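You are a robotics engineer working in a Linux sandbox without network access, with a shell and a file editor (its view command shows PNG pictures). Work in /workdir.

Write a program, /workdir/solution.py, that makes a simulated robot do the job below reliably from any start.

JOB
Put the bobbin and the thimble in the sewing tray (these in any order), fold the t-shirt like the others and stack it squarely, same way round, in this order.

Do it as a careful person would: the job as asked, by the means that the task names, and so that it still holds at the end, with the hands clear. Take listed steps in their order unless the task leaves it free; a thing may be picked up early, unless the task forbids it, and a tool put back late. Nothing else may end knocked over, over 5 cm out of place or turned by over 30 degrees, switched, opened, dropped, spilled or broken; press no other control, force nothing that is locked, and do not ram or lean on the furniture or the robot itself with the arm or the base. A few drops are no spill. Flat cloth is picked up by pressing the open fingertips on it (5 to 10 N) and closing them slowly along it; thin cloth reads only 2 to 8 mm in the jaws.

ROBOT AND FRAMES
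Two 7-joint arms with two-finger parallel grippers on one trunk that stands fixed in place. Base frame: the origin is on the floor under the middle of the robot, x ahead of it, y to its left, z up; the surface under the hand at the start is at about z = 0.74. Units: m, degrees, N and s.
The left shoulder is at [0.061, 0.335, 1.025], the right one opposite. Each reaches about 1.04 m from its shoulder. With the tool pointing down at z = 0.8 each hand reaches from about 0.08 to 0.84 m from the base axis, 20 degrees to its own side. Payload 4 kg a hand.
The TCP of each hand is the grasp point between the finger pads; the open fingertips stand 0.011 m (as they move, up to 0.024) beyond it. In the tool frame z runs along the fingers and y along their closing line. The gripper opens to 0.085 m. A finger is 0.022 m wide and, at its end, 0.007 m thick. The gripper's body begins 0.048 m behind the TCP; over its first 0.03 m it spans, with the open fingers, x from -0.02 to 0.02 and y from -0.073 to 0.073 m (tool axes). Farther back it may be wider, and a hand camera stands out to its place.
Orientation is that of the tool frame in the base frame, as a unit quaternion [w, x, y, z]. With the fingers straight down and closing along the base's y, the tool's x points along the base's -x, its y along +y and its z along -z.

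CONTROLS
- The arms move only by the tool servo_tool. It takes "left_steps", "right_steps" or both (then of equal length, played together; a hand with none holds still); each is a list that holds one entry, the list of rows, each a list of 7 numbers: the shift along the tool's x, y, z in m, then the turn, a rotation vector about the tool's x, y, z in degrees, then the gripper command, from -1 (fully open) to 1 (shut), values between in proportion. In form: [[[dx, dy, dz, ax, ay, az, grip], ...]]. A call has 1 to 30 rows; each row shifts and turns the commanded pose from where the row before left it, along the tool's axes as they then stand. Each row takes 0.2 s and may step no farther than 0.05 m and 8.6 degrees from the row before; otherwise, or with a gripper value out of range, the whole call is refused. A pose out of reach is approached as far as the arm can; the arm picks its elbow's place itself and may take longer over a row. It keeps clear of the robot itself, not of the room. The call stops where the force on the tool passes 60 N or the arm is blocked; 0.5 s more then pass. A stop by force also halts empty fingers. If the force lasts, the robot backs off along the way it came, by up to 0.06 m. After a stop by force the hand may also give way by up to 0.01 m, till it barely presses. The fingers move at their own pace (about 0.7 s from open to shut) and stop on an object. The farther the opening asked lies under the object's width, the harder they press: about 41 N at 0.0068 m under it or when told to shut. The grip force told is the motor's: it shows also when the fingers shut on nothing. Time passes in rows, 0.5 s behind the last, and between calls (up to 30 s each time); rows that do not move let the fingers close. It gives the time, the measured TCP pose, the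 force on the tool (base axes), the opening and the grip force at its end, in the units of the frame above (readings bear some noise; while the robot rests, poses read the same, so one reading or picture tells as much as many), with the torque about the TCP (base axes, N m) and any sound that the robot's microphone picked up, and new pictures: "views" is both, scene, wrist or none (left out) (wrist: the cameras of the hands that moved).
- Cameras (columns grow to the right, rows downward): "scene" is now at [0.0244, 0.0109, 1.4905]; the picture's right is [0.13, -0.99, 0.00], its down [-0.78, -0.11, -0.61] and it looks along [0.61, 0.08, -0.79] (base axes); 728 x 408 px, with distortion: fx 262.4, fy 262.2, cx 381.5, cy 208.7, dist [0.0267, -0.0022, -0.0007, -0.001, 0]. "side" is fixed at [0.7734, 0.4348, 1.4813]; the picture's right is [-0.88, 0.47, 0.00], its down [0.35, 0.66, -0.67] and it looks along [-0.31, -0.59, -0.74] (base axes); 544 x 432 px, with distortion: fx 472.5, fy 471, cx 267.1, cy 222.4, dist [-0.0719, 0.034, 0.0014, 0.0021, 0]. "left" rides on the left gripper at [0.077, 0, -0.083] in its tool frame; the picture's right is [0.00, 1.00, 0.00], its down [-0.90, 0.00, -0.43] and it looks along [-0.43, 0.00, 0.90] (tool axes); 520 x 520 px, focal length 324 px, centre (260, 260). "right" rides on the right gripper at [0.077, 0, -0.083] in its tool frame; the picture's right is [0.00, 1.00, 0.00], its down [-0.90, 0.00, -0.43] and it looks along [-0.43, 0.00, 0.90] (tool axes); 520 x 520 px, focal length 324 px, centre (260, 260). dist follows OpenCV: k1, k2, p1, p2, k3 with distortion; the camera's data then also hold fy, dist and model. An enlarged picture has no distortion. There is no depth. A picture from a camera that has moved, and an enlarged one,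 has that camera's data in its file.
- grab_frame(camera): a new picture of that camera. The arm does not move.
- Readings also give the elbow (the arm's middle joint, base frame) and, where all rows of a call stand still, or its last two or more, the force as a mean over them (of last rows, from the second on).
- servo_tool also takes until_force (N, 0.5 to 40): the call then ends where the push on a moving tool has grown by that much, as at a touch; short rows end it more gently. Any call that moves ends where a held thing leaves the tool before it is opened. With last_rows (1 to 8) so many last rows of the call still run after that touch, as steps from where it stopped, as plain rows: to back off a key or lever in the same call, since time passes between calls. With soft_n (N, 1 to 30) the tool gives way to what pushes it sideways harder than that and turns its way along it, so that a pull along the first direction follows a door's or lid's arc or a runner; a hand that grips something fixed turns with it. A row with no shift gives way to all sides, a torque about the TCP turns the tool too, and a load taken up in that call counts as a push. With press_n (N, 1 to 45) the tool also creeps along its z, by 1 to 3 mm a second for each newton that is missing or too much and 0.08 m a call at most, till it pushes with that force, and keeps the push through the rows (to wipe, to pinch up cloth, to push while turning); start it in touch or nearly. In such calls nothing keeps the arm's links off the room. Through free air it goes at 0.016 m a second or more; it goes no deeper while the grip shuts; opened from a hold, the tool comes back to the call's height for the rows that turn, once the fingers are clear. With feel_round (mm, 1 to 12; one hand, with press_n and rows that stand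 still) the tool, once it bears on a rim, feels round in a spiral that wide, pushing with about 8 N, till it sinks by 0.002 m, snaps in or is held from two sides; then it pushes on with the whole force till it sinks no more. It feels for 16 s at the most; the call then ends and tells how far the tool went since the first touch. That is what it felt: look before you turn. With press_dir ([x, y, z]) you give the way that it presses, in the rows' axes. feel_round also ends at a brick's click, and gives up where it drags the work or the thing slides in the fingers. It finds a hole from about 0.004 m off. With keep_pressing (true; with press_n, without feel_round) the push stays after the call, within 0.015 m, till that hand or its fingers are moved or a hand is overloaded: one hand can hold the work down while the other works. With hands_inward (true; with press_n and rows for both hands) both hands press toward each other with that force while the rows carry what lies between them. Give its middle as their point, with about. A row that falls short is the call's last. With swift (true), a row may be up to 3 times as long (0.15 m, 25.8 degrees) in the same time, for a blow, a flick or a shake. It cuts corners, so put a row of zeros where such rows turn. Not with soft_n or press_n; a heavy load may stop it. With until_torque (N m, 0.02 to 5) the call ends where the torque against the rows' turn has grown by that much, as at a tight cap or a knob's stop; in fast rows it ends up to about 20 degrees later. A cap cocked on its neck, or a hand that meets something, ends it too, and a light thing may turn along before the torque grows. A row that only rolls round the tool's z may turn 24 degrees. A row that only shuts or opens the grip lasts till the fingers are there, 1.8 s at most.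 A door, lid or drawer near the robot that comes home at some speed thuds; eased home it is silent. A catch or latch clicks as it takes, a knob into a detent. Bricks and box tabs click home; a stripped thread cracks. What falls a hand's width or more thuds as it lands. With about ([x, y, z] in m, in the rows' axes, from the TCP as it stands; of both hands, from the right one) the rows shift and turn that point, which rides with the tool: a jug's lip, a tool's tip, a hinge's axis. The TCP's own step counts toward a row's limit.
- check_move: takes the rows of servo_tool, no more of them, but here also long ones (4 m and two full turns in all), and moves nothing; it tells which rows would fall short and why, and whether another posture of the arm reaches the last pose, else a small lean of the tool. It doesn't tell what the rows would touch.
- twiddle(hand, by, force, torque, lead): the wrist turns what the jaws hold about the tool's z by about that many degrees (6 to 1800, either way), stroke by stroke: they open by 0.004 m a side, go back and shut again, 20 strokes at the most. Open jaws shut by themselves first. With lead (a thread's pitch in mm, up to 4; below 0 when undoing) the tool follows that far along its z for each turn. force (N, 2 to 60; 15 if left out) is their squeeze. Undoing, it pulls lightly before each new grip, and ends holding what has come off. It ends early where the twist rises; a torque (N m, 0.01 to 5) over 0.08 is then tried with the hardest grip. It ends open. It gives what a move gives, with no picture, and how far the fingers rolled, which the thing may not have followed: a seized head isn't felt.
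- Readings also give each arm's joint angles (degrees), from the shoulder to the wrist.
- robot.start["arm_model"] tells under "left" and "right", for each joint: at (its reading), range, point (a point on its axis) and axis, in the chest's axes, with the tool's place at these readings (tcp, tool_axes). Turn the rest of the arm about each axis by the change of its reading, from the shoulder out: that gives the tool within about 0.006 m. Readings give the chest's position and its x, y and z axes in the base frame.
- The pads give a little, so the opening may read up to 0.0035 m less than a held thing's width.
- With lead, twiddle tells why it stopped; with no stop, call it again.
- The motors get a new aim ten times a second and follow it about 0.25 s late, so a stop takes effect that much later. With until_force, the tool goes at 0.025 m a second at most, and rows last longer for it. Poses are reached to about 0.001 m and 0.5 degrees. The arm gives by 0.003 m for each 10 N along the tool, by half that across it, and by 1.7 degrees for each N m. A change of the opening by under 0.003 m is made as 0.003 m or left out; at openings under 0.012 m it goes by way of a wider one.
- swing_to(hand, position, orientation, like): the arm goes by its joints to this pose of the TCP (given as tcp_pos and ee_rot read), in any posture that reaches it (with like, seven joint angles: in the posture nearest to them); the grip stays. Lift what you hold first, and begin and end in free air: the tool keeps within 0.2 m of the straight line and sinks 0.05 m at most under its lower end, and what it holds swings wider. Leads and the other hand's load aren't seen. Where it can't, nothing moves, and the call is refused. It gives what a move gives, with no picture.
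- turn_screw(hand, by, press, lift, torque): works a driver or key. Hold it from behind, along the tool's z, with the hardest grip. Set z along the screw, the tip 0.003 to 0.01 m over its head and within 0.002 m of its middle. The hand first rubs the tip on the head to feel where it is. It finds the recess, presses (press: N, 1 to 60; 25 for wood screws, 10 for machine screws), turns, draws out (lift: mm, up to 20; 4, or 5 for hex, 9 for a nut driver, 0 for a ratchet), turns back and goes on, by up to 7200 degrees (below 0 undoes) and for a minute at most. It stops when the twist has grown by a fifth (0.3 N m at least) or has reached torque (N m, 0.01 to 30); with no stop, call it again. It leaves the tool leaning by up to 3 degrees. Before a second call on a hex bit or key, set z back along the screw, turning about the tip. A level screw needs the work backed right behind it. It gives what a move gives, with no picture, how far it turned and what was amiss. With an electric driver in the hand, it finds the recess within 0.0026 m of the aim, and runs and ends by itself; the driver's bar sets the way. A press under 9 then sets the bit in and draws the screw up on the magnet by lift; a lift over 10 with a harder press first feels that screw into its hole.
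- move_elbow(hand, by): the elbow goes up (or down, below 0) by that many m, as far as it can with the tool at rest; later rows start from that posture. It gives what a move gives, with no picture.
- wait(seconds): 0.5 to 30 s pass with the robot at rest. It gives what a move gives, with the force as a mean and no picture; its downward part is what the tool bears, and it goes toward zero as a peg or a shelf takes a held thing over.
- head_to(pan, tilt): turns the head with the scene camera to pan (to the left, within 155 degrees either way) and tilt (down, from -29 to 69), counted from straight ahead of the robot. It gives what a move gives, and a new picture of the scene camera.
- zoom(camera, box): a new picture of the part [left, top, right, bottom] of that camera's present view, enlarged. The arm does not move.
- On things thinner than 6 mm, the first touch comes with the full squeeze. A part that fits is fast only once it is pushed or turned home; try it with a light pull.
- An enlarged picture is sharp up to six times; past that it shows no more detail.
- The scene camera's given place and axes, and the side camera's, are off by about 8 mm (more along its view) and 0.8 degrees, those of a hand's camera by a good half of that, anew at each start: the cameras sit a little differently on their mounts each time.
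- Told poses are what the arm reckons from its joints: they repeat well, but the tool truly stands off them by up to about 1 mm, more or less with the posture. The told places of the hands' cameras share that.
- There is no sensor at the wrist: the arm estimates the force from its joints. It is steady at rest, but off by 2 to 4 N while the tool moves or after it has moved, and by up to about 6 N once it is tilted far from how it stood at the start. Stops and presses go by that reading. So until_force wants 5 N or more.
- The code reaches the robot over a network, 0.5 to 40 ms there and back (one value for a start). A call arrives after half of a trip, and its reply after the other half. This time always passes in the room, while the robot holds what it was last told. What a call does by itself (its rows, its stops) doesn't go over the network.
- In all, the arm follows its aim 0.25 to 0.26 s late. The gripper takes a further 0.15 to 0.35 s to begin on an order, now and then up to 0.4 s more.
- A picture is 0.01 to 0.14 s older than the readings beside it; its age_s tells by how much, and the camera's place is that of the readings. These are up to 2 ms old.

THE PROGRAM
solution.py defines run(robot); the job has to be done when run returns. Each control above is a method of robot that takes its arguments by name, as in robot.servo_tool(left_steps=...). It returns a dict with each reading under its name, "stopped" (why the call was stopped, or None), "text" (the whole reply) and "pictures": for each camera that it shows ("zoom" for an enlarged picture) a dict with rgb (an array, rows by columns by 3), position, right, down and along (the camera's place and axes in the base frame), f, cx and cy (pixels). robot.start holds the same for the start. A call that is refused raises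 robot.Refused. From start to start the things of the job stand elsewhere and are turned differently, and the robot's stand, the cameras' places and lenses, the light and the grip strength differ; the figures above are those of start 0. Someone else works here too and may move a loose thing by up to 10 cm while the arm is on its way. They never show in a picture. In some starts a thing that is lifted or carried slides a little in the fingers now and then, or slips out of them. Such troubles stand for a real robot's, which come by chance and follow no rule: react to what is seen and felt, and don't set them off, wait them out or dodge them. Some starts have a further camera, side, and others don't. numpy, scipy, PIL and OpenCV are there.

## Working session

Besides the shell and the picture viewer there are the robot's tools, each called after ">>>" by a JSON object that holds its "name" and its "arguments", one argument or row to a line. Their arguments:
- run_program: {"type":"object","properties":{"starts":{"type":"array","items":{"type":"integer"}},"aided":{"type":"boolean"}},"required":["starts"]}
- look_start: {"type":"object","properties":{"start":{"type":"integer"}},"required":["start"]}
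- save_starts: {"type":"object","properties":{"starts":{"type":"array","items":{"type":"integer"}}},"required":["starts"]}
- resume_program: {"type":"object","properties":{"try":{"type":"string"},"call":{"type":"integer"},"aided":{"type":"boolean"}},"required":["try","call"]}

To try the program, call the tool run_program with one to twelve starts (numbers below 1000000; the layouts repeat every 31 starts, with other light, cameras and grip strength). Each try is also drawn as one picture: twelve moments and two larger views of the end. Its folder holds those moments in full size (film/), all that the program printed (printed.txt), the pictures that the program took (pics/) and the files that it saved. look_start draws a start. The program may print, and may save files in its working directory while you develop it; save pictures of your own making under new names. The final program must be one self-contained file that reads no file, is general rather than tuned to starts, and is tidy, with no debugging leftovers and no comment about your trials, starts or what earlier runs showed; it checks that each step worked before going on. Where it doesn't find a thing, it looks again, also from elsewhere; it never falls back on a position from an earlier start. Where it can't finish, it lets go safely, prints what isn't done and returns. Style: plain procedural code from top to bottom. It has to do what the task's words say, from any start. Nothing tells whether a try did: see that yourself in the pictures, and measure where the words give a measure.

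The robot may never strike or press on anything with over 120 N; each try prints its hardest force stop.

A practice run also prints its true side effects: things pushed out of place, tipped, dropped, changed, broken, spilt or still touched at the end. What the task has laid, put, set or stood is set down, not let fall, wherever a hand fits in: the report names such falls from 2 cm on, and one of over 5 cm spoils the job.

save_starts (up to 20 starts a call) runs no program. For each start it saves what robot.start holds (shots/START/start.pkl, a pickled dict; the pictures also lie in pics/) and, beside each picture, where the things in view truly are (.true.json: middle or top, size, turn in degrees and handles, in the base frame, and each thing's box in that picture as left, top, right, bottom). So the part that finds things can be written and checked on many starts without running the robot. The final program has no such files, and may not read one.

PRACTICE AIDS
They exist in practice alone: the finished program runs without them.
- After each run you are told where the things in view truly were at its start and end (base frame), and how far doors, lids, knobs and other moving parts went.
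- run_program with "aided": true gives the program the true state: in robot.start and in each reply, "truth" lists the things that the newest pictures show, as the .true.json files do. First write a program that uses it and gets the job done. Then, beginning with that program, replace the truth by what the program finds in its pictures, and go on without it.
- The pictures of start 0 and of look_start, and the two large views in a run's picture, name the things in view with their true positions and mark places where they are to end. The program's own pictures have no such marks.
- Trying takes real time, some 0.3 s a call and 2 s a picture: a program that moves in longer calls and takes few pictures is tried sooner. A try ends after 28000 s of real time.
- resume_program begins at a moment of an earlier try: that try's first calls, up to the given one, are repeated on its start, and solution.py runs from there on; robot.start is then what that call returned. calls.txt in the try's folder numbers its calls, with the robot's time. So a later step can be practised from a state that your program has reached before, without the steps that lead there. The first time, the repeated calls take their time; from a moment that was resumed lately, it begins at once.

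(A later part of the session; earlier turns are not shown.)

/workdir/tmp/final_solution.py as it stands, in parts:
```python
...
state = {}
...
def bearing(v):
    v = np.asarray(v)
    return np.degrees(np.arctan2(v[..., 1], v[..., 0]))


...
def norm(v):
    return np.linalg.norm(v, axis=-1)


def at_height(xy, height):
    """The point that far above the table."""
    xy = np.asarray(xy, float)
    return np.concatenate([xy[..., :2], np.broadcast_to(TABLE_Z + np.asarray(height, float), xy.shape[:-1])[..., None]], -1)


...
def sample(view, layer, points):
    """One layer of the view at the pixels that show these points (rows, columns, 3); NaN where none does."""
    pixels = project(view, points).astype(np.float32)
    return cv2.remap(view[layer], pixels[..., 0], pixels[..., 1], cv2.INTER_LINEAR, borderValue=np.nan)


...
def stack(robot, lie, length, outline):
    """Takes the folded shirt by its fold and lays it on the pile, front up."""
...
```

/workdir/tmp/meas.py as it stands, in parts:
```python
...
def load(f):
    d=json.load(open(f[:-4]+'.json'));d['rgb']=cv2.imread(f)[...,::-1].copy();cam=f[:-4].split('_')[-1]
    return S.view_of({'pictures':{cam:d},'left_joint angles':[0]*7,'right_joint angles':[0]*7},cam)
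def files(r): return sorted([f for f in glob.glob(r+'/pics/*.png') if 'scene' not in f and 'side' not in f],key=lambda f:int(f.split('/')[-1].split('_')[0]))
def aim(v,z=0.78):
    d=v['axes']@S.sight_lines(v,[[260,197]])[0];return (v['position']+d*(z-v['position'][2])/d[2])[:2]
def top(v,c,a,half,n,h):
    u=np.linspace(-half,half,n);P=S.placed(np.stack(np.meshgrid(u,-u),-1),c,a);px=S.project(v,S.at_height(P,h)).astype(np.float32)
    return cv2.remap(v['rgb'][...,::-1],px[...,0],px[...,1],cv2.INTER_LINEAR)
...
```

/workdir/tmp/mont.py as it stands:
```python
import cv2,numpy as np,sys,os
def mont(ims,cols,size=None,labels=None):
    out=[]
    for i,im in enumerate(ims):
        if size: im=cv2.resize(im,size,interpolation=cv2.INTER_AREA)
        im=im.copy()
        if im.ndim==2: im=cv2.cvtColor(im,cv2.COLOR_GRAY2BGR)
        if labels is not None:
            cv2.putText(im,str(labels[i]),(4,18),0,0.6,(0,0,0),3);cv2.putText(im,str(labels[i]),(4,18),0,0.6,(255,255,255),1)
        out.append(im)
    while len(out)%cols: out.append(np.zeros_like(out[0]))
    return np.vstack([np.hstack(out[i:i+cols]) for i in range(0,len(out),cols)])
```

View /workdir/tmp/a.png

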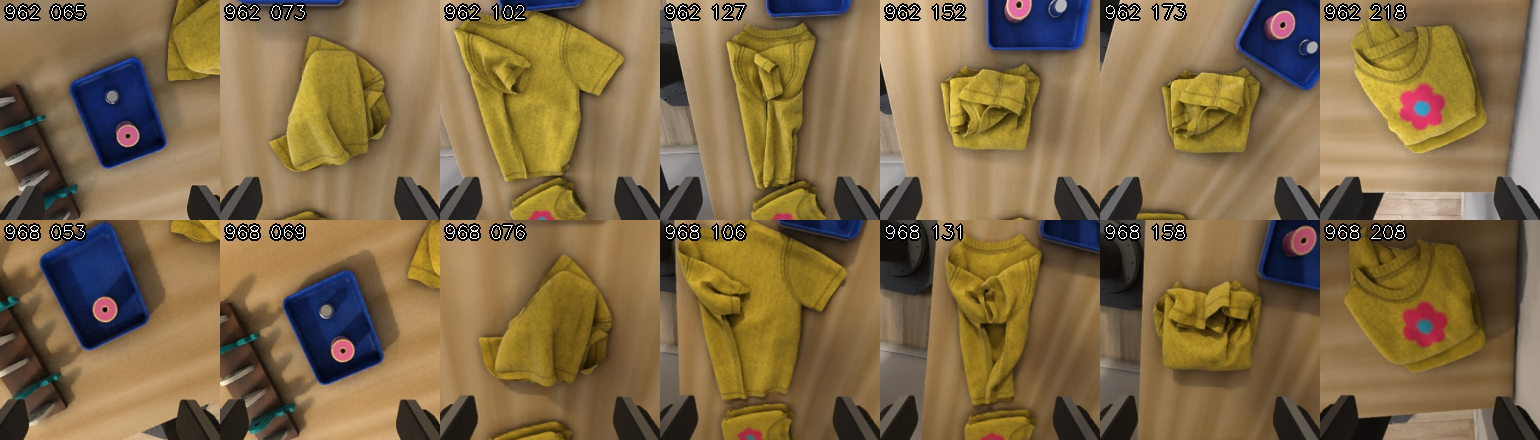

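```bash
cd /workdir; cat tmp/seq.py; cat src/e_zfold.py
```

```text
import sys; sys.path.insert(0,'/workdir/tmp')
from meas import *
# seq.py run starts size : the pictures of the shirt phase, raw, cropped
n=int(sys.argv[3]);ims=[];lab=[];K=int(sys.argv[4])
for s in sys.argv[2].split(','):
    fs=files(f'/workdir/runs/{sys.argv[1]}_start{s}');S.state.update(mount={},casts={})
    vs=[load(f) for f in fs];c0=aim(vs[-1])
    keep=[f for f,v in zip(fs,vs) if S.norm(aim(v)-c0)>0.06][::-1][::2][:K][::-1]+[fs[-1]]
    for f in keep: ims.append(cv2.resize(cv2.imread(f)[20:380,80:440],(n,n),interpolation=cv2.INTER_AREA));lab.append(s+' '+f.split('/')[-1][:3])
cv2.imwrite('/workdir/tmp/a.png',mont(ims,K+1,None,lab))


# ---------------------------------------------------------------- folding

SCOOP_LEAN = 55.0            # how far the hand leans to slide a finger under the folded shirt


def fold_side(robot, lie, outline, side, hands):
    """Folds the near (-1) or far (1) side of the shirt onto its back: the left hand the sleeve, the right one the hem."""
    corners, bites, starts = corners_of(outline), {}, {}
    # Where each corner can be taken: the direction of an edge, how far along it, the direction out of it, and a cost.
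    edges = {"left": ((144, 0.013, -125, 0), (57, 0.013, -33, 8)),
             "right": ((0, 0.013, -90, 0), (0, 0.033, -90, 6), (90, 0.013, 180, 15))}
    for hand in hands:
        flat = placed((SLEEVE_TIP if hand == "left" else HEM_CORNER) * (side, 1), *lie)
        tip = min(corners, key=lambda c: norm(c[1] - flat) - 0.0002 * c[0])[1]
        if norm(tip - flat) > 0.085 or on_table(tip) < 0.005:
            return
        bites[hand] = [bite_at(outline, tip + inset * heading(lie[1] + side * along), lie[1] + side * outward, 0.028)
                       for along, inset, outward, _ in edges[hand]]
        starts[hand] = [bite[0] + flat - tip for bite in bites[hand]]
    for lean in (45, 25):
        options = {hand: [] for hand in hands}
        for hand in hands:
            for bite, start, (*_, cost) in zip(bites[hand], starts[hand], edges[hand]):
                keys = taking_keys(bite, hand == hands[0], -heading(lie[1]), 0.004)
                yaw = keys[0][3]
                keys += [key(start, 0.016, yaw, STEADY)] + folding_keys(hand, start, lie, side, yaw, lean)
                options[hand].append((cost + crowding(bite), keys))
        route = plan(options)
        trace_route("side", route, bites)  #D
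        if route[0] < UNSAFE:
            break
    spots = take_cloth(robot, route, bites)
    if spots is not None:
        done = carry(robot, stretch_of(spots, 4, 9), 0.02)
        let_go(robot, hands, stretch_of(spots, 9) if done else None)


def widths_of(outline, lie, rows):
    """Where the cloth ends on either side, at these distances up from the hem."""
    local = unplaced(outline, *lie)
    bands = [local[abs(local[:, 1] - row) < 0.005, 0] for row in rows]
    return np.array([(band.min(), band.max()) if len(band) else (0.0, 0.0) for band in bands])


def squared_up(outline, lie):
    """The lie that runs up the middle of a folded piece from its lower end, and the piece's length."""
    ups = unplaced(outline, *lie)[:, 1]
    rows = np.arange(ups.min() + 0.03, ups.max() - 0.035, 0.005)
    widths = widths_of(outline, lie, rows)
    slope, offset = np.polyfit(rows, widths.mean(1), 1)
    lie = placed((offset, 0), *lie), lie[1] - np.degrees(slope)
    local = unplaced(outline, *lie)
    ends = local[abs(abs(local[:, 0]) - 0.04) < 0.018, 1]
    low, high = np.median(ends[ends < rows.mean()]), np.percentile(ends[ends > rows.mean()], 75)
    state["width"] = np.diff(widths).mean()  #D
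    return (placed((0, low), *lie), lie[1]), high - low


def fold_sides(robot, lie, outline):
    """Folds in each sleeve and each corner of the hem that is still out, to make a strip. Gives its outline."""
    for side in (-1, 1):
        for tries_left in (3, 2, 1, 0):
            widths = abs(widths_of(outline, lie, (0.02, 0.065, 0.2, 0.245))[:, (side + 1) // 2])
            hands = ["left"] * int(widths[2:].max() > 0.122) + ["right"] * int(widths[:2].mean() > 0.1)
            trace("sides", side, widths, hands)  #D
            if not hands:
                break
            if not tries_left:
                raise GiveUp("the shirt's side would not fold")
            fold_side(robot, lie, outline, side, hands)
            outline, _ = see_shirt(robot, placed(SHIRT_MIDDLE, *lie), lie[1], 0.4, 0.006)
            trace_top("side1", _, outline, [lie[0]], (lie, widths_of(outline, lie, np.arange(0.02, 0.3, 0.045)).T))  #D
    return outline


def plan_slide(lie, goal, length):
    """A way that presses open fingertips on the folded shirt and slides it to the goal; a strip takes both hands."""
    low, turned = 0.008 + tip_beyond_tcp(0.08) - TIP, wrap(goal[1] - lie[1])
    start, end = placed((0, length / 2), *lie), placed((0, length / 2), *goal)

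    def options(along):
        stops = [(start + (end - start) * share + along * heading(lie[1] + turned * share), turned * share) for share in np.linspace(0, 1, 4)]
        steps = [(*stops[0], 0.13, LOOSE)] + [(*stop, 0.0, (20, 22, 2.5)) for stop in stops] + [(*stops[-1], 0.12, LOOSE)]
        return [(abs(more) / 20, [key(place, low + up, lie[1] + more + angle, give) for place, angle, up, give in steps])
                for more in (0, 45, -45, 90)]

    if length > 0.25:
        return plan({"left": options(0.085), "right": options(-0.085)})
    return min((plan({hand: options(0.0)}) for hand in HANDS), key=lambda route: route[0])


def slide(robot, route):
    spots = set_out(robot, route)
    hold_still(robot, {hand: 0.08 for hand in spots})
    glide(robot, {hand: [raised(way[1], 0.035)] for hand, way in spots.items()})
    for hand, way in spots.items():
        glide(robot, {hand: [raised(way[1], -0.012)]}, 0.005, until_force=6)
        rise = 0.011 * np.sin(np.radians(norm(way[1:5, 4:])))
        way[1:5, 2] = here(hand)[2] + rise - rise[0]
    glide(robot, stretch_of(spots, 2, 5), 0.012, press_n=6)
    trace("slid", [here(hand) - way[4] for hand, way in spots.items()])  #D
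    glide(robot, {hand: [raised(here(hand), 0.04), way[5]] for hand, way in spots.items()})


def scooping_lack(folds, angle):
    """By how much the right arm lacks room to come in low at each of these places, heading that way."""
    ends = np.array([spot(fold, 0.03, angle - 270, SCOOP_LEAN * heading(angle)) for fold in folds])
    first, joints = easy_pose("right", ends[len(ends) // 2])
    figures = margins("right", joints, between(np.broadcast_to(first, ends.shape), ends, 5))[0][:, -1]
    return np.maximum(1.5 - figures, 0).sum(1)


def better_lies(lie, length, outline):
    """Lies to which the strip or the folded shirt can be slid and where the hands have room to go on, the best first."""
    start = placed((0, length / 2), *lie)
    grid = grid_round(start, 0.27, 0.015).reshape(-1, 2)
    grid = grid[free_room(grid) > 0.08]
    rim, fits = unplaced(outline[::15], start, lie[1]), []
    clear = min(free_room(outline).min() - 0.004, 0.005)
    for angle in state["table"][0] + np.arange(30, 145, 8.0):
        turned = wrap(angle - lie[1])
        rooms = [free_room(placed(rim, (start + (grid - start) * share)[:, None], lie[1] + turned * share)).min(1)
                 for share in (0.25, 0.5, 0.75, 1)]
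        brushing = np.maximum(clear - np.min(rooms, 0), 0)
        good = (brushing < 0.01) & (rooms[-1] > 0.01)
        if not good.any():
            continue
        centres = grid[good]
        ends = centres - length / 2 * heading(angle)
        cost = 2 * scooping_lack(ends + (length - 0.17) * heading(angle), angle)
        if length > 0.25:
            cost = np.minimum(cost, 3)
            for hand, side in zip(HANDS, (-1, 1)):
                corner = placed((side * 0.06, 0), ends, angle)
                cost += 60 * np.maximum(norm(corner - shoulder(hand)) - 0.7, 0)
                cost += 400 * np.maximum(0.025 - free_room(corner - 0.01 * heading(angle)), 0)
        cost += norm(centres - start) / 0.1 + abs(turned) / 40 + 1000 * brushing[good]
        fits.append((cost.min(), ends[cost.argmin()], angle))
    return [fit[1:] for fit in sorted(fits, key=lambda fit: fit[0])[:4]]


def see_folded(robot, lie, length):
    """Looks at the strip or the folded shirt. Gives its lie, from its lower end to its collar, its length and outline."""
    distance, level = (0.4, 0.006) if length > 0.25 else (0.33, 0.013)
    outline, _ = see_shirt(robot, placed((0, length / 2), *lie), lie[1], distance, level)
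    views = _  #D
    lie, length = squared_up(outline, lie)
    trace_top("strip" if length > 0.25 else "bundle", views, outline, [lie[0]], lie, length, state["width"])  #D
    return lie, length, outline


def make_room(robot, planner, fair, lie, length, outline):
    """Plans the next step, and first slides the shirt to a better place if the step's cost here is more than fair.
    Gives the plan and the shirt's lie."""
    work = planner(lie, length, outline)
    for limit in (fair, UNSAFE):
        if work[0][0] < limit:
            break
        trace_route("first", work[0])  #D
        best = work[0][0] - 3, None, None
        for goal in better_lies(lie, length, outline):
            cost = planner(goal, length, placed(unplaced(outline, *lie), *goal))[0][0]
            route = plan_slide(lie, goal, length) if cost < best[0] else None
            trace("goal", cost, goal, route and route[0])  #D
            if route and route[0] < UNSAFE and cost + route[0] / 10 < best[0]:
                best = cost + route[0] / 10, goal, route
            if best[0] < fair:
                break
        _, goal, route = best
        if not route:
            break
        trace_route("slide", route)  #D
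        slide(robot, route)
        lie, length, outline = see_folded(robot, goal, length)
        work = planner(lie, length, outline)
    return work, lie


def plan_hem(lie, length, outline):
    """A way that takes the hem with both hands and lays it below the collar. Also gives the bites."""
    up = heading(lie[1])
    options, bites = {}, {}
    for hand, side, spread in zip(HANDS, (-1, 1), (0.004, 0.012)):
        edge = abs(widths_of(outline, lie, [0.02])[0, (side + 1) // 2])
        bites[hand] = [bite_at(outline, placed((side * across, along), *lie), lie[1] + 180 + side * turned, T("w2", 0.03))
                       for across, along, turned in ((edge - T("hin", 0.018), 0, 0), (edge - 0.012, 0.004, 40))]
        options[hand] = []
        for cost, bite in zip(T("hemcost", (0, 5)), bites[hand]):
            keys = taking_keys(bite, hand == "left", side * heading(lie[1] - 90), 0.008)
            across, along = unplaced(bite[0], *lie)
            across += side * spread
            start, end = placed((across, along), *lie), placed((across, length - T("short", 0.02) - along), *lie)
            yaw, lean = keys[0][3], -35 * up
            keys += [key(start + (end - start) * share, height, yaw, STEADY, part * lean)
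                     for share, height, part in T("arc", ((0.12, 0.09, 0), (0.5, 0.14, 0.3), (0.86, 0.095, 0.8), (1, 0.026, 1)))]
            options[hand].append((cost + crowding(bite), keys + leaving_keys(keys[-1], 0.02 * up)))
    return plan(options), bites


def fold_hem(robot, lie, outline):
    """Folds the strip's lower half up over its upper half. Gives the lie, length and outline of the folded shirt."""
    lie, length = squared_up(outline, lie)
    for _ in range(3):
        (route, bites), lie = make_room(robot, plan_hem, 12, lie, length, outline)
        trace_route("hem", route, bites)  #D
        corners_now("strip", lie)  #D
        spots = take_cloth(robot, route, bites)
        if spots is not None:
            done = carry(robot, stretch_of(spots, 4, 8), 0.025)
            let_go(robot, HANDS, stretch_of(spots, 8) if done else None)
            lie, length = (placed((0, length - 0.17), *lie), lie[1]), 0.17
        lie, length, outline = see_folded(robot, lie, length)
        if length < 0.21:
            return lie, length, outline
    raise GiveUp("the shirt's hem would not fold")


# ---------------------------------------------------------------- stacking

def plan_stacking(lie, length, _outline):
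    """A way that slides one finger under the fold, lifts the shirt by it as one turns a page, and lays it, turned
    over, on the pile."""
    centre, angle, size = state["pile"]
    up, forward = heading(lie[1]), heading(angle)
    yaw, turned = lie[1] + 90, wrap(angle - lie[1] - 178)
    under, back = 0.015, -15.0           # how far the finger goes under the fold, and how the hand leans as it carries
    held = under + 0.011
    hang = length - held + 0.015
    ahead, above = 0.025 * np.cos(np.radians(SCOOP_LEAN)), 0.027 * np.sin(np.radians(SCOOP_LEAN)) - 0.001
    keys = [key(lie[0] + (along + ahead) * up, height + above, yaw, give, part * SCOOP_LEAN * up)
            for along, height, give, part in ((-0.012, 0.08, FIRM, 0.8), (-0.012, 0.006, (1, 2, 2), 1), (under, 0, (1, 2, 2), 1))]
    keys += [key(lie[0] + along * up, height, yaw, LOOSE, lean * up) for along, height, lean in
             ((held + 0.04, 0.07, SCOOP_LEAN / 4), (length - 0.015, 0.12, back), (length, hang + 0.05, back))]
    land, end, low = size[0] / 2 + T("land", 0.031), held - length / 2 + T("end", 0.019), T("low3", 0.02)
    halfway = 0.4 * keys[-1][:2] + 0.6 * (centre + land * forward)
    keys.append(key(halfway, hang + 0.075, yaw + 0.6 * turned, FREE, back * heading(lie[1] + 0.6 * turned)))
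    lay = [(land, hang + 0.03, 0.33), (land - 0.005, hang - 0.005, 0.33)]
    lay += [(land + (end - land) * np.sin(a), low + (hang - 0.005 - low) * np.cos(a) ** 1.2, a / 1.57) for a in np.radians([30, 60, 90])]
    routes = []
    for lean in T("lean3", (45, 28, 10)):
        laying = [key(centre + along * forward, PILE_HEIGHT + height, yaw + turned, (3, 5, 20), part * lean * forward)
                  for along, height, part in lay]
        routes.append(plan({"right": [((45 - lean) / 10, keys + laying + leaving_keys(laying[-1], -(under + 0.01) * forward))]}))
        if routes[-1][0] < 8:
            break
    return min(routes, key=lambda route: route[0]), None


def scoop(robot, hand, way):
    """Feels for the table, slides the lower finger under the fold and shuts the hand. Tells whether it holds the
    shirt; if not, it has backed out."""
    state["grip"][hand] = grip_for(0.04)
    if glide(robot, {hand: way[1:2]}, 0.02):
        let_go(robot, [hand], {hand: way[:1]}, 0.04)
        return False
    glide(robot, {hand: [raised(here(hand), -0.014)]}, 0.002, until_force=5)
    way[2, 2] = here(hand)[2] + 0.001
    glide(robot, {hand: way[2:3]}, 0.01)
    hold_still(robot, {hand: 0})
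    trace("scooped", opening(hand), way[2])  #D
    if opening(hand) > 0.003:
        return True
    let_go(robot, [hand], {hand: way[1::-1]}, 0.04)
    return False


def stack(robot, lie, length, outline):
    """Takes the folded shirt by its fold and lays it on the pile, front up."""
    for _ in range(3):
        (route, _), lie = make_room(robot, plan_stacking, 8, lie, length, outline)
        trace_route("stack", route)  #D
        corners_now("bundle", lie)  #D
        (hand, way), = set_out(robot, route).items()
        if scoop(robot, hand, way):
            break
        lie, length, outline = see_folded(robot, lie, length)
    else:
        raise GiveUp("the folded shirt could not be picked up")
    if not carry(robot, {hand: way[3:8]}, 0.03):
        raise GiveUp("the folded shirt was lost on its way to the pile")
    hold_still(robot, {hand: 0}, 3)
    DRY or cv2.imwrite("hang.jpg", robot.grab_frame(camera=hand)["pictures"][hand]["rgb"][..., ::-1])  #D
    corners_now("hang")  #D
    carry(robot, {hand: way[8:12]}, 0.02)
    let_go(robot, [hand], {hand: way[12:]}, 0.03)
    corners_now("laid", state["pile"][:2])  #D


def follow_pile(robot):
    """Looks whether the pile's top shirt still lies where it did, and notes its new place if not."""
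    before = centre, angle, size = state["pile"]
    see_again(robot, "pile")
    moved, turned = state["pile"][0] - centre, wrap(state["pile"][1] - angle, 90)
    trace("pile moved", moved, turned)  #D
    state["pile"] = (centre + moved, angle + turned, size) if norm(moved) > 0.008 or abs(turned) > 5 else before
    mark_obstacles()


def check_stack(robot):
    """Sees that the shirt lies squarely on the pile, front up."""
    centre, angle, size = state["pile"]
    views = [view for side in (-1, 1) for view in look(robot, centre, 0.34, None, 10 * side * heading(angle + 90))]
    trace_beyond(views)  #D
    top = find_pile(views, centre, 0.2, PILE_HEIGHT + 0.02) if views else None
    trace("check", top and (unplaced(top[0], centre, angle), wrap(top[1] - angle), top[2], size))  #D
    if not top or norm(top[0] - centre) > 0.025 or abs(wrap(top[1] - angle, 90)) > 15 or abs(top[2] - size).max() > 0.035:
        raise GiveUp("the shirt does not lie squarely on the pile")


def smooth(robot):
    """Pats the shirt on the pile flat with the open fingertips, from its middle to its fold."""
    centre, angle, _ = state["pile"]
    pats = [((0.0, 0.0), 0.08), ((0.0, -0.035), 0.03)]
    pats += [((across, along), 0.075) for along in (-0.035, -0.062) for across in (0.022, -0.022)]
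    keys = [key(placed(place, centre, angle), PILE_HEIGHT + up, angle, give) for place, _ in pats
            for up, give in ((0.047, FIRM), (0.002, PINCH), (0.047, FIRM))]
    keys = [raised(keys[0], 0.05)] + keys + [raised(keys[-1], 0.05)]
    route = min((plan({hand: [(0, keys)]}) for hand in HANDS[::-1]), key=lambda route: route[0])
    trace("pat", route[0], route[3])  #D
    if route[0] >= UNSAFE:
        return
    (hand, way), = set_out(robot, route).items()
    for (above, down, up), (_, width) in zip(way[1:-1].reshape(-1, 3, 6), pats):
        down[2] += tip_beyond_tcp(width) - TIP + 0.011 * np.sin(np.radians(norm(down[4:])))
        state["grip"][hand] = grip_for(width)
        glide(robot, {hand: [above, raised(down, 0.015)]}, 0.02)
        glide(robot, {hand: [raised(down, -0.004)]}, 0.005, until_force=9)
        glide(robot, {hand: [up]})
    glide(robot, {hand: way[-1:]})
```

```bash
cd /workdir; cat src/e_shirt.py
```

```text
# ---------------------------------------------------------------- seeing the shirt

# The flat shirt's outline in shirt coordinates: across from its middle line, and up from its hem.
HALF_SHIRT = np.array([(0.117, 0), (0.121, 0.1), (0.128, 0.188), (0.165, 0.18), (0.206, 0.238), (0.12, 0.295), (0.046, 0.326), (0.018, 0.315)])
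SHIRT = np.vstack([HALF_SHIRT, HALF_SHIRT[::-1] * [-1, 1]])
HEM_CORNER, SLEEVE_TIP = HALF_SHIRT[0], HALF_SHIRT[4]
SHIRT_MIDDLE = np.array([0, 0.16])

# A "lie" tells how the shirt lies: where the middle of its hem is, and the direction of its collar.


def placed(points, origin, angle):
    """Shirt coordinates on the table."""
    points = np.asarray(points, float)
    return origin + points[..., :1] * heading(angle - 90) + points[..., 1:2] * heading(angle)


def unplaced(points, origin, angle):
    return (points - origin) @ np.array([heading(angle - 90), heading(angle)]).T


def along_edges(polygon, gap=0.003):
    ends = np.roll(polygon, -1, 0)
    return np.vstack([between(a, b, max(int(norm(b - a) / gap), 1)) for a, b in zip(polygon, ends)])


def shirt_outline(views, near, level):
    """The outline of the largest piece of cloth near that place, anticlockwise in steps of 1 mm, or None."""
    grid = grid_round(near, 0.33, 0.001)
    cloth = agreed(views, "cloth", at_height(grid, level)) > 0.5 if views else np.zeros(grid.shape[:2], bool)
    cloth &= on_table(grid, 0.05) > 0
    hidden = np.ones_like(cloth)
    for view in views:
        gaps = [box_gap(behind(view, grid, level, height), state["pile"]) for height in (0.005, PILE_HEIGHT)]
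        hidden &= (np.minimum(*gaps) < 0.006) | np.isnan(sample(view, "cloth", at_height(grid, level)))
    cloth = cv2.morphologyEx((cloth & ~hidden).astype(np.uint8), cv2.MORPH_OPEN, np.ones((5, 5)))
    outlines = [o for o in cv2.findContours(cloth, cv2.RETR_EXTERNAL, cv2.CHAIN_APPROX_NONE)[0] if cv2.contourArea(o) > 5000]
    if not outlines:
        return None
    columns, rows = max(outlines, key=cv2.contourArea)[:, 0].T
    points = ndimage.gaussian_filter1d(grid[rows, columns], 1.2, axis=0, mode="wrap")
    if cv2.contourArea(points.astype(np.float32), oriented=True) < 0:
        points = points[::-1]
    run = np.r_[0, np.cumsum(norm(np.diff(points, axis=0)))]
    return np.stack([np.interp(np.arange(0, run[-1], 0.001), run, values) for values in points.T], -1)


def find_heap(views):
    """Where the unfolded shirt lies, or else where to look for it."""
    outline = shirt_outline(views, state["middle"], 0.003)
    return state["middle"] if outline is None else outline.mean(0)


def see_shirt(robot, near, angle, distance, level):
    """Looks at the shirt from both sides of that direction, and from elsewhere if need be. Gives outline and views."""
    for wider in (0.0, 0.1, 0.2):
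        views = []
        for side in (-1, 1):
            way = side * heading(angle + 450 * wider)
            views += look(robot, near + (0.03 + wider) * way, distance, angle, -12 * way)
        outline = shirt_outline(views, near, level)
        if outline is not None:
            return outline, views
    raise GiveUp("the shirt is not to be seen")


def fit_shape(shape, outline, lie=None):
    """Lays the shape's points on the outline, from the given lie or else from all round. Gives the lie and how far
    each point is from the outline."""
    tree, fits = cKDTree(outline), []
    starts = [lie] if lie else [(outline.mean(0) - placed(shape.mean(0), 0, a), a) for a in np.arange(0.0, 360.0, 30.0)]
    for origin, angle in starts:
        for _ in range(40):
            points = placed(shape, origin, angle)
            misses, nearest = tree.query(points)
            weights = 1 / (1 + (misses / (2 * np.median(misses) + 0.001)) ** 2)
            a, b = np.average(points, 0, weights), np.average(outline[nearest], 0, weights)
            p, q = points - a, outline[nearest] - b
            change = np.degrees(np.arctan2(weights @ (p[:, 0] * q[:, 1] - p[:, 1] * q[:, 0]), weights @ (p * q).sum(1)))
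            origin, angle = placed(origin - a, b, change + 90), angle + change
        fits.append((misses.mean() + cKDTree(points).query(outline[::3])[0].mean(), (origin, wrap(angle)), misses))
    return min(fits, key=lambda fit: fit[0])[1:]


def corners_of(outline, span=18):
    """The outline's outward corners, sharpest first: how far it turns there, its tip and its two edges' directions."""
    back, ahead = np.roll(outline, span, 0) - outline, np.roll(outline, -span, 0) - outline
    turns = wrap(bearing(ahead) - bearing(-back))
    peaks = np.nonzero((turns == ndimage.maximum_filter1d(turns, 2 * span, mode="wrap")) & (turns > 35))[0]
    corners = []
    for i in peaks[np.argsort(-turns[peaks])]:
        edges = [bearing(outline[(i + way * (span + 4)) % len(outline)] - outline[(i + way * 4) % len(outline)]) for way in (-1, 1)]
        corners.append((turns[i], outline[i], edges))
    return corners


# A "bite" is a place to pinch an edge: the middle between the open fingers, the direction out of the cloth, and the
# opening. The outer finger comes down just beside the cloth.

def bite_at(outline, point, outward, width, deeper=0.0):
    local = unplaced(outline, point, outward)
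    near = (abs(local[:, 0]) < 0.005) & (abs(local[:, 1]) < 0.035)
    edge = local[near, 1][np.argsort(abs(local[near, 1]))[:10]].mean() if near.any() else 0.0
    return point + (edge + 0.003 - deeper - width / 2) * heading(outward), outward, width


def corner_bites(outline, corner, width, inset, deeper=0.0):
    """The bites on the two edges of a corner."""
    _, tip, edges = corner
    return [bite_at(outline, tip + inset * heading(edge), edge + way, width, deeper) for edge, way in zip(edges, (90, -90))]


def crowding(bite):
    """A cost for a bite whose outer finger comes down close to the tray or the pile."""
    place, outward, width = bite
    finger = place + (width / 2 + 0.012) * heading(outward) + np.outer([-0.012, 0.012], heading(outward + 90))
    return 1500 * max(0.015 - min(box_gap(finger, state[name]).min() for name in ("tray", "pile")), 0)


def seen_closer(views, outline, corner):
    """The outline and the corner as the camera nearest to that corner shows them."""
    view = min(views, key=lambda view: norm(view["position"][:2] - corner[1]))
    own = shirt_outline([view], outline.mean(0), 0.003)
    same = [other for other in corners_of(own) if norm(other[1] - corner[1]) < 0.012] if own is not None else []
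    return (own, same[0]) if same else (outline, corner)


# ---------------------------------------------------------------- holding cloth

HOLDING = 0.00135            # the least opening of fingers that have cloth between them

# For each hand, and the shirt's near side (-1) or far side (1): how far from the middle line the hand folds it, and
# how far the hand goes toward the collar meanwhile to keep the side taut.
CREASES = {("left", -1): (0.1, 0.0), ("right", -1): (0.06, 0.0), ("left", 1): (0.095, 0.009), ("right", 1): (0.062, -0.009)}


def pinch(robot, hand, where, bite, force=7):
    """Presses the open fingers on the cloth and shuts them; after a miss, again a little farther in."""
    _, outward, width = bite
    for attempt in range(3):
        if attempt:
            width, where = width + 0.005, where - np.r_[T("redeep", 0.005) * heading(outward), 0, 0, 0, 0]
            hold_still(robot, {hand: width})
            glide(robot, {hand: [raised(here(hand), 0.015), raised(where, 0.015), where]}, 0.02)
        hold_still(robot, {hand: width}, 2, press_n=force + 2 * attempt)
        shot(robot, hand)  #D
        hold_still(robot, {hand: 0}, press_n=force + 2 * attempt)
        shot(robot, hand)  #D
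        glide(robot, {hand: [raised(here(hand), 0.006)]})
        trace("pinch", hand, here(hand), opening(hand), state["now"][hand + "_grip_force"])  #D
        if opening(hand) >= HOLDING:
            return True
    return False


def taking_keys(bite, first, away, height):
    """The four keys by which one of two hands comes to its bite: the first hand pinches at key 1, the second at
    key 3, and each keeps off in the direction away meanwhile."""
    place, outward, _ = bite
    yaw, aside = outward + 90, place + 0.05 * away
    if first:
        return [key(place, 0.11, yaw, LOOSE), key(place, height, yaw, PINCH),
                key(place, height + 0.006, yaw, LOOSE), key(place, height + 0.006, yaw, LOOSE)]
    return [key(aside, 0.14, yaw, FREE), key(aside, 0.12, yaw, FREE), key(place, 0.06, yaw, LOOSE), key(place, height, yaw, PINCH)]


def take_cloth(robot, route, bites, burrowing=()):
    """Sets out on a route that begins with the taking keys, and pinches. A burrowing hand comes in low from beside
    its bite, under what overhangs it. Gives the route's spots, or None after a miss."""
    spots = set_out(robot, route)
    hold_still(robot, {hand: bites[hand][route[3][hand]][2] for hand in spots})
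    for hand, (first, last) in zip(spots, ((1, 2), (2, 4))):
        where = spots[hand][last - 1]
        lean = norm(where[4:])
        where[:3] += np.r_[0.007 * where[4:] / max(lean, 15), 0.011 * np.sin(np.radians(lean))]
        bite = bites[hand][route[3][hand]]
        where[4:6] -= T("tilt", 4) * (hand in burrowing) * heading(bite[1])
        beside = np.r_[0.014 * (hand in burrowing) * heading(bite[1]), 0, 0, 0, 0]
        coming = np.array([raised(beside, 0.03), raised(beside, T("bh", 0.008)), raised(0 * beside, T("bh", 0.008))])
        legs = {h: np.insert(way, -1, way[-1] + coming * (h == hand), 0) for h, way in stretch_of(spots, first, last).items()}
        if glide(robot, legs) or here(hand)[2] > where[2] + 0.02 or not pinch(robot, hand, where, bite):
            let_go(robot, spots)
            return None
    return spots


def carry(robot, goals, step=0.03):
    """Moves hands that hold cloth; tells whether all still do at the end."""
    stopped = glide(robot, goals, step)
    trace("carry", stopped, [opening(hand) for hand in goals])  #D
    return not stopped and all(opening(hand) > HOLDING / 2 for hand in goals)


def let_go(robot, hands, onward=None, width=0.02):
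    """Opens the fingers a little and leaves by the given spots, or else straight up."""
    hold_still(robot, {hand: width for hand in hands})
    glide(robot, onward or {hand: [raised(here(hand), max(TABLE_Z + 0.1 - here(hand)[2], 0.02))] for hand in hands}, 0.025)
    hold_still(robot, {hand: 0.06 for hand in hands})


def leaving_keys(last, comb=None, rise=0.01):
    """Back along the fingers or else low along the level vector comb, to lay the pinched edge down; then up."""
    back = drawn_back(last, 0.025) if comb is None else raised(last, rise) + np.r_[comb, np.zeros(7)]
    return [back, np.r_[back[:2], back[2] + 0.11, back[3:6], FREE]]


def folding_keys(hand, start, lie, side, yaw, lean, twist=0):
    """The keys that carry the sleeve (left hand) or the hem's corner (right hand) from its place in the flat shirt
    over onto the back, and leave it there. The hand may twist on the way, as the edge that it holds does."""
    heights = {"left": (0.06, 0.072, 0.048, 0.028), "right": (0.03, 0.04, 0.03, 0.016)}[hand]
    crease, stretch = T("creases", CREASES)[hand, side]
    across, up = unplaced(start, *lie)
    end, outward = placed((2 * side * crease - across, up + stretch), *lie), side * heading(lie[1] - 90)
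    keys = [key(start + (end - start) * share, height, yaw + twist * share, give, part * lean * outward) for height, (share, part, give) in
            zip(heights, ((0.25, 0.15, STEADY), (0.5, 0.45, STEADY), (0.8, 0.85, STEADY), (1, 1, FIRM)))]
    return keys + leaving_keys(keys[-1], -0.025 * outward if (hand, side) == ("right", 1) else None, 0.0)


# ---------------------------------------------------------------- laying the shirt out

GRIPS = np.array([(-0.194, 0.239), (-0.106, 0.011)])      # where a sleeve and the hem below it are held
OVERSHOOT = np.array([(0.024, 0), (0.01, 0)])             # how much farther off than these the shirt comes to lie
HANG = 0.395                 # height of the hands from which the shirt just reaches the table


def free_room(points, overhang=0.0):
    """How far the points lie inside the free part of the table."""
    return np.minimum.reduce([on_table(points, overhang), on_table(points, None) - 0.04, clutter_gap(points),
                              box_gap(points, state["tray"]), box_gap(points, state["pile"])])


def choose_lies():
    """Lies that have room for the shirt within good reach, the best first. The near sleeve needs no table under it."""
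    angle = state["table"][0]
    centres = grid_round(state["middle"], 0.45, 0.007).reshape(-1, 2)
    centres = centres[(on_table(centres) > 0.09) & (free_room(centres) > 0.09)]
    rim, fits = np.maximum(along_edges(SHIRT, 0.015), [-0.125, 0]) - SHIRT_MIDDLE, []
    rim = np.vstack([rim, 0.6 * rim[::4]])
    for a in angle + np.arange(45.0, 136.0, 5.0):
        points = placed(rim, centres[:, None], a)
        room = free_room(points, np.maximum(-rim[:, 0] - 0.085, 0)).min(1)
        dragged = free_room(points[:, rim[:, 0] > 0] + 0.25 * rim[rim[:, 0] > 0, :1] * heading(a - 80)).min(1)
        start = placed(GRIPS - SHIRT_MIDDLE, centres[:, None], a) + (HANG + 0.04) * heading(a - 80)
        swept = np.minimum(on_table(start, None) - 0.04, clutter_gap(start) - 0.05).min(1)
        far = [norm(placed(point - SHIRT_MIDDLE, centres, a) - shoulder(hand)) for hand, point in zip(HANDS, (SLEEVE_TIP, HEM_CORNER))]
        hem = norm(placed((0.06, 0) - SHIRT_MIDDLE, centres, a) - shoulder("left"))
        near = norm(placed(GRIPS - SHIRT_MIDDLE, centres[:, None], a)).min(1)
        cost = 100 * np.maximum(0.012 - room, 0) + 20 * np.maximum(0.03 - room, 0) + 400 * np.maximum(-room, 0)
        cost -= 60 * np.minimum(swept, 0) + 60 * np.minimum(dragged, 0)
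        cost += sum((np.maximum(reach - 0.68, 0) / 0.12) ** 2 for reach in far + [hem])
        cost += 60 * np.maximum(0.035 - free_room(placed(HEM_CORNER + (0.015, 0.01) - SHIRT_MIDDLE, centres, a)), 0)
        cost += (np.maximum(T("near", 0.32) - near, 0) / 0.05) ** 2 + ((a - angle - 90) / 30) ** 2
        best = cost.argmin()
        fits.append((cost[best], centres[best] - SHIRT_MIDDLE[1] * heading(a), a))
    return [fit[1:] for fit in sorted(fits, key=lambda fit: fit[0])[:5]]


def plan_laying(bites, lie):
    """A way that takes the shirt by a sleeve and the hem below it, lets it hang out, lays it down toward the robot
    and folds the side that it holds onto the back."""
    places = np.array([bites[hand][0][0] for hand in HANDS])
    line, middle = bearing(places[0] - places[1]), places.mean(0)
    ends = placed(GRIPS - OVERSHOOT, *lie)
    halfway = heading(line + wrap(bearing(ends[0] - ends[1]) - line) / 2)
    far = heading(lie[1] - 80)
    lower = ends @ far - (ends @ far).min()
    drag, options = T("drag", 0.04), {}
    for i, (hand, side, outward, hanging_twist, folding_twist) in enumerate((("left", 1, 33, 57, 45), ("right", -1, 90, 0, 0))):
        keys = taking_keys(bites[hand][0], i == 0, side * heading(line), 0.004)
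        yaw, top, turned = keys[0][3], HANG - lower[i], wrap(lie[1] + outward - bites[hand][0][1]) + hanging_twist
        keys += [key(middle + side * 0.47 * norm(ends[0] - ends[1]) * halfway - 0.04 * far, 0.19, yaw + turned / 2, LOOSE),
                 key(middle + ends[i] - ends.mean(0), top + 0.03, yaw + turned, FREE),
                 key(ends[i] + (top + drag) * far, top + 0.02, yaw + turned, FREE),
                 key(ends[i] + (top + drag * 0.6) * far, top, yaw + turned, FREE)]
        for height in (0.2, 0.11, 0.035):
            hanging = max(height - lower[i], 0)
            ahead = hanging * (1 if height > 0.05 else 0.5) + drag * 0.6 * height / HANG
            keys.append(key(ends[i] + ahead * far, 0.01 + hanging, yaw + turned, LOOSE if height > 0.05 else STEADY))
        options[hand] = [(0, keys + folding_keys(hand, placed(GRIPS[i], *lie), lie, -1, yaw + turned, 45, folding_twist))]
    return plan(options)


def lay_out(robot, route, bites):
    spots = take_cloth(robot, route, bites, ["left"])
    if spots is None:
        return
    if carry(robot, stretch_of(spots, 4, 7), 0.04):
        note(robot.wait(seconds=3.5))
        if T("lose", 0):  #D
            carry(robot, stretch_of(spots, 7, 11), 0.026); hold_still(robot, {h: 0.02 for h in T("lose", 0)})  #D
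            if len(T("lose", 0)) == 1: glide(robot, stretch_of(spots, 11, 15), 0.02); return let_go(robot, HANDS, stretch_of(spots, 15))  #D
            return let_go(robot, HANDS)  #D
        if carry(robot, stretch_of(spots, 7, 11), 0.026) and carry(robot, stretch_of(spots, 11, 15), 0.02):
            return let_go(robot, HANDS, stretch_of(spots, 15))
    glide(robot, stretch_of(spots, 10, 11), 0.03)
    let_go(robot, HANDS)


def spread_shirt(robot):
    """Gets the shirt to lie flat on its front with its near side folded in. Gives its lie and outline."""
    lies = choose_lies()
    near, rim = state["heap"], along_edges(SHIRT)
    rim = rim[rim[:, 0] > -0.055]
    for _ in range(4):
        outline, views = see_shirt(robot, near, state["table"][0] + 90, 0.3, 0.003)
        corners = corners_of(outline)
        pairs = [(a, b) for a, b in itertools.permutations(corners[:5], 2)
                 if (a[1] - b[1]) @ heading(state["table"][0] + 90) > 0 and norm(a[1] - b[1]) > 0.12]
        if not pairs:
            raise GiveUp("the shirt shows no corners to take it by")
        pair = max(pairs, key=lambda pair: pair[0][0] + pair[1][0] - 300 * (pair[0][1] + pair[1][1]) @ heading(state["table"][0]))
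        trace_top("heap", views, outline, [c[1] for c in pair], [c[0] for c in corners])  #D
        bites = {hand: corner_bites(*seen_closer(views, outline, corner), *sizes)[:1]
                 for hand, corner, sizes in zip(HANDS, pair, ((0.023, 0.011, 0.001), (0.028, 0.013, 0.0)))}
        for lie in lies:
            route = plan_laying(bites, lie)
            trace_route("lay", route)  #D
            if route[0] < UNSAFE:
                break
        lay_out(robot, route, bites)
        outline, views = see_shirt(robot, placed(SHIRT_MIDDLE + (0.05, 0), *lie), lie[1], 0.4, 0.004)
        lie, misses = fit_shape(rim, outline, lie)
        trace_top("side-1", views, outline, placed(rim, *lie), (lie, misses.mean(), misses.max(), widths_of(outline, lie, np.arange(0.02, 0.3, 0.045)).T))  #D
        if T("stop", 0) == 2: raise GiveUp("stop")  #D
        if misses.mean() < 0.012:
            return lie, outline
        near = outline.mean(0)
    raise GiveUp("the shirt would not lie flat")
```

```bash
cd /workdir; cat tmp/meas.py | head -60; ls tmp | tr '\n' ' ' | head -c 3000; echo; cat dev/var.py; ls dev; cat build.sh
```

```text
import sys,glob,json,cv2,numpy as np,importlib.util
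sys.path.insert(0,'/workdir/tmp')
from mont import *
sp=importlib.util.spec_from_file_location('S','/workdir/tmp/final_solution.py');S=importlib.util.module_from_spec(sp);sp.loader.exec_module(S)
S.balls=lambda h,j:np.zeros((len(S.RADII),3))+[0,0,9];S.chain=lambda h,j:(np.zeros((7,3))+[0,0,9],)
def load(f):
    d=json.load(open(f[:-4]+'.json'));d['rgb']=cv2.imread(f)[...,::-1].copy();cam=f[:-4].split('_')[-1]
    return S.view_of({'pictures':{cam:d},'left_joint angles':[0]*7,'right_joint angles':[0]*7},cam)
def files(r): return sorted([f for f in glob.glob(r+'/pics/*.png') if 'scene' not in f and 'side' not in f],key=lambda f:int(f.split('/')[-1].split('_')[0]))
def aim(v,z=0.78):
    d=v['axes']@S.sight_lines(v,[[260,197]])[0];return (v['position']+d*(z-v['position'][2])/d[2])[:2]
def top(v,c,a,half,n,h):
    u=np.linspace(-half,half,n);P=S.placed(np.stack(np.meshgrid(u,-u),-1),c,a);px=S.project(v,S.at_height(P,h)).astype(np.float32)
    return cv2.remap(v['rgb'][...,::-1],px[...,0],px[...,1],cv2.INTER_LINEAR)
if __name__=='__main__':
  runs=sorted(glob.glob(f'/workdir/runs/{sys.argv[1]}_*'),key=lambda r:int(r.split('start')[-1]))
  if sys.argv[2]!='all': runs=[f'/workdir/runs/{sys.argv[1]}_start{s}' for s in sys.argv[2].split(',')]
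  n=int(sys.argv[3]);ims=[];lab=[];half=0.125
  for r in runs:
    S.state.update(mount={},casts={});fs=files(r);vs=[load(f) for f in fs];name=r.split('start')[-1]
    S.calibrate(vs[2:9])
    c0=aim(vs[-1]);near=[v for v in vs[2:-2] if S.norm(aim(v)-c0)<0.06]
    box=S.find_pile(near[-2:],c0,0.2) if near else None
    if not box: print(name,'no pile');continue
    c,a,size=box
    new=S.find_pile(vs[-2:],c,0.2,0.06)
    # outline of everything that is cloth
    u=np.arange(-0.14,0.14,0.001);L=np.stack(np.meshgrid(u,u),-1);m=S.agreed(vs[-2:],'cloth',S.at_height(S.placed(L,c,a),0.04))>0.5
    p=L[cv2.morphologyEx(m.astype(np.uint8),cv2.MORPH_OPEN,np.ones((3,3)))>0]
    over=np.array([-p[:,0].min()-size[1]/2,p[:,0].max()-size[1]/2,-p[:,1].min()-size[0]/2,p[:,1].max()-size[0]/2])
    print(name,'pile',(size*1000).round(),'beyond left,right,fold,collar mm',(over*1000).round(),'turn',new and round(S.wrap(new[1]-a,90)),'size',new and (new[2]*1000).round())
    v=min(vs[-2:],key=lambda v:S.norm(v['position'][:2]-c));im=top(v,c,a,half,n,0.05)
    for g,col in((0,(0,0,255)),(0.015,(255,255,255))):
        q=lambda x:int(round((x+half)/2/half*(n-1)))
        cv2.rectangle(im,(q(-size[1]/2-g),q(-size[0]/2-g)),(q(size[1]/2+g),q(size[0]/2+g)),col,1)
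    ims.append(im);lab.append(name)
    if len(sys.argv)>5: ims.append(top(near[-1],c,a,half,n,0.036));lab.append('ref')
  cv2.imwrite('/workdir/tmp/a.png',mont(ims,int(sys.argv[4]),None,lab))
a.png a1.png at.py b.png c.png c.sh cal.py cast.py cast2.py corner.py crop.py d1.txt d2.txt dome.py dry.py dry.txt dry2.py dsum.py edge.py elb.py f.py fake.py fin.py final_solution.py first.py g.py hang.py hp.py hq.py hw.py ik.py kin.py last.py lean.py m0.png m1.png m2.png m3.png meas.py mkvar.py mont.py n.txt near.py nf.py o.txt o1.txt o785.py off.py old_sol.py pl.py s.sh seq.py sol_082.py sol_084.py sol_086.py sol_dry.py strip.py t1.py t10.py t11.py t12.py t13.py t2.py t20.py t21.py t28.py t3.py t30.py t31.py t4.py t40.py t41.py t42.py t43.py t44.py t45.py t5.py t50.py t6.py t7.py t8.py t9.py tab.py tab2.py tab3.py tab4.py tab5.py tab_new.txt tab_new2.txt tab_new3.txt unused.py up.py v.py var_empty.py x.py xs.py 
VAR={}
def variant(v,known):
    return {}
e1.py
e2.py
e3.py
e3a.py
e4.py
e5.py
exp.py
hooks.py
k1.py
lib0.py
lib1.py
lib2.py
var.py
x0.py
xrun.py
xrun_all.py
xrun_old.py
xrun_stack.py
#!/bin/sh
cd /workdir
cat src/a_base.py src/b_sight.py src/c_scene.py src/d_parts.py src/e_shirt.py src/e_zfold.py src/f_run.py dev/hooks.py dev/var.py > solution.py
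```

```bash
cd /workdir; ls runs/086_start962 runs/086_start962/pics | head -120 | tr '\n' ' '; echo; sed -n 100,225p runs/086_start962/calls.txt | cut -c1-110 | awk 'NR%1==0' | head -5; ls runs | sed 's/_start.*//' | uniq -c | tail -15
```

```text
runs/086_start962: calls.txt film film.png pics printed.txt solution.py  runs/086_start962/pics: 000_left.json 000_left.png 000_right.json 000_right.png 000_scene.json 000_scene.png 000_side.json 000_side.png 005_left.json 005_left.png 008_left.json 008_left.png 012_left.json 012_left.png 016_right.json 016_right.png 017_scene.json 017_scene.png 020_right.json 020_right.png 024_right.json 024_right.png 028_right.json 028_right.png 032_right.json 032_right.png 036_right.json 036_right.png 040_left.json 040_left.png 051_left.json 051_left.png 054_left.json 054_left.png 065_left.json 065_left.png 069_right.json 069_right.png 073_right.json 073_right.png 099_right.json 099_right.png 102_right.json 102_right.png 123_right.json 123_right.png 127_right.json 127_right.png 149_right.json 149_right.png 152_right.json 152_right.png 155_right.json 155_right.png 158_right.json 158_right.png 170_right.json 170_right.png 173_right.json 173_right.png 214_right.json 214_right.png 218_right.json 218_right.png 
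100 243.5 s swing_to
101 244.2 s servo_tool
102 267.3 s swing_to
103 274.0 s swing_to
104 275.7 s servo_tool
      1 070
      1 071
      1 072
     12 073
     12 074
      5 075
      1 076
      1 077
     12 079
      1 080
     12 081
     12 082
     12 083
     12 084
     12 086
```

```bash
cd /workdir; cat > tmp/sb.py <<'E'
import sys; sys.path.insert(0,'/workdir/tmp')
from meas import *
# sb.py run starts size cols : strip, bundle, end
n=int(sys.argv[3]);ims=[];lab=[]
runs=sorted(glob.glob(f'/workdir/runs/{sys.argv[1]}_*'),key=lambda r:int(r.split('start')[-1]))
if sys.argv[2]!='all': runs=[f'/workdir/runs/{sys.argv[1]}_start{s}' for s in sys.argv[2].split(',')]
for r in runs:
    fs=files(r);S.state.update(mount={},casts={});name=r.split('start')[-1]
    vs=[load(f) for f in fs];c0=aim(vs[-1]);strip=None;bund=None
    for f,v in list(zip(fs,vs))[8:-2]:
        c=aim(v,0.745)
        if S.norm(c-c0)<0.07: continue
        u=np.arange(-0.25,0.25,0.002);G=c+np.stack(np.meshgrid(u,u),-1)
        m=(np.nan_to_num(S.sample(v,'cloth',S.at_height(G,0.008)))>0.5)&(S.norm(G-c0)>0.11)
        m=cv2.morphologyEx(m.astype(np.uint8),cv2.MORPH_OPEN,np.ones((3,3)))
        cs=cv2.findContours(m,0,1)[0]
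        if not cs: continue
        o=max(cs,key=cv2.contourArea)[:,0];P=G[o[:,1],o[:,0]].astype(np.float32)
        (x,y),(w,h),a=cv2.minAreaRect(P);cc=np.array([x,y])
        if S.norm(cc-c)>0.09: continue
        down=v['axes'][:2,1];up=S.bearing(-down)
        if max(w,h)>0.28 and min(w,h)<0.21: strip=(v,cc,up,f)
        elif max(w,h)<0.23 and min(w,h)>0.11 and strip and not bund: bund=(v,cc,up,f)
    for it,half in((strip,0.18),(bund,0.125)):
        if it: ims.append(top(it[0],it[1],it[2],half,n,0.012));lab.append(name+' '+it[3].split('/')[-1][:3])
        else: ims.append(np.zeros((n,n,3),np.uint8));lab.append(name)
cv2.imwrite('/workdir/tmp/a.png',mont(ims,int(sys.argv[4]),None,lab))
E
python3 tmp/sb.py 086 all 270 6; cp tmp/a.png tmp/b.png; python3 tmp/sb.py 084 all 270 6
```

```text
(no output)
```

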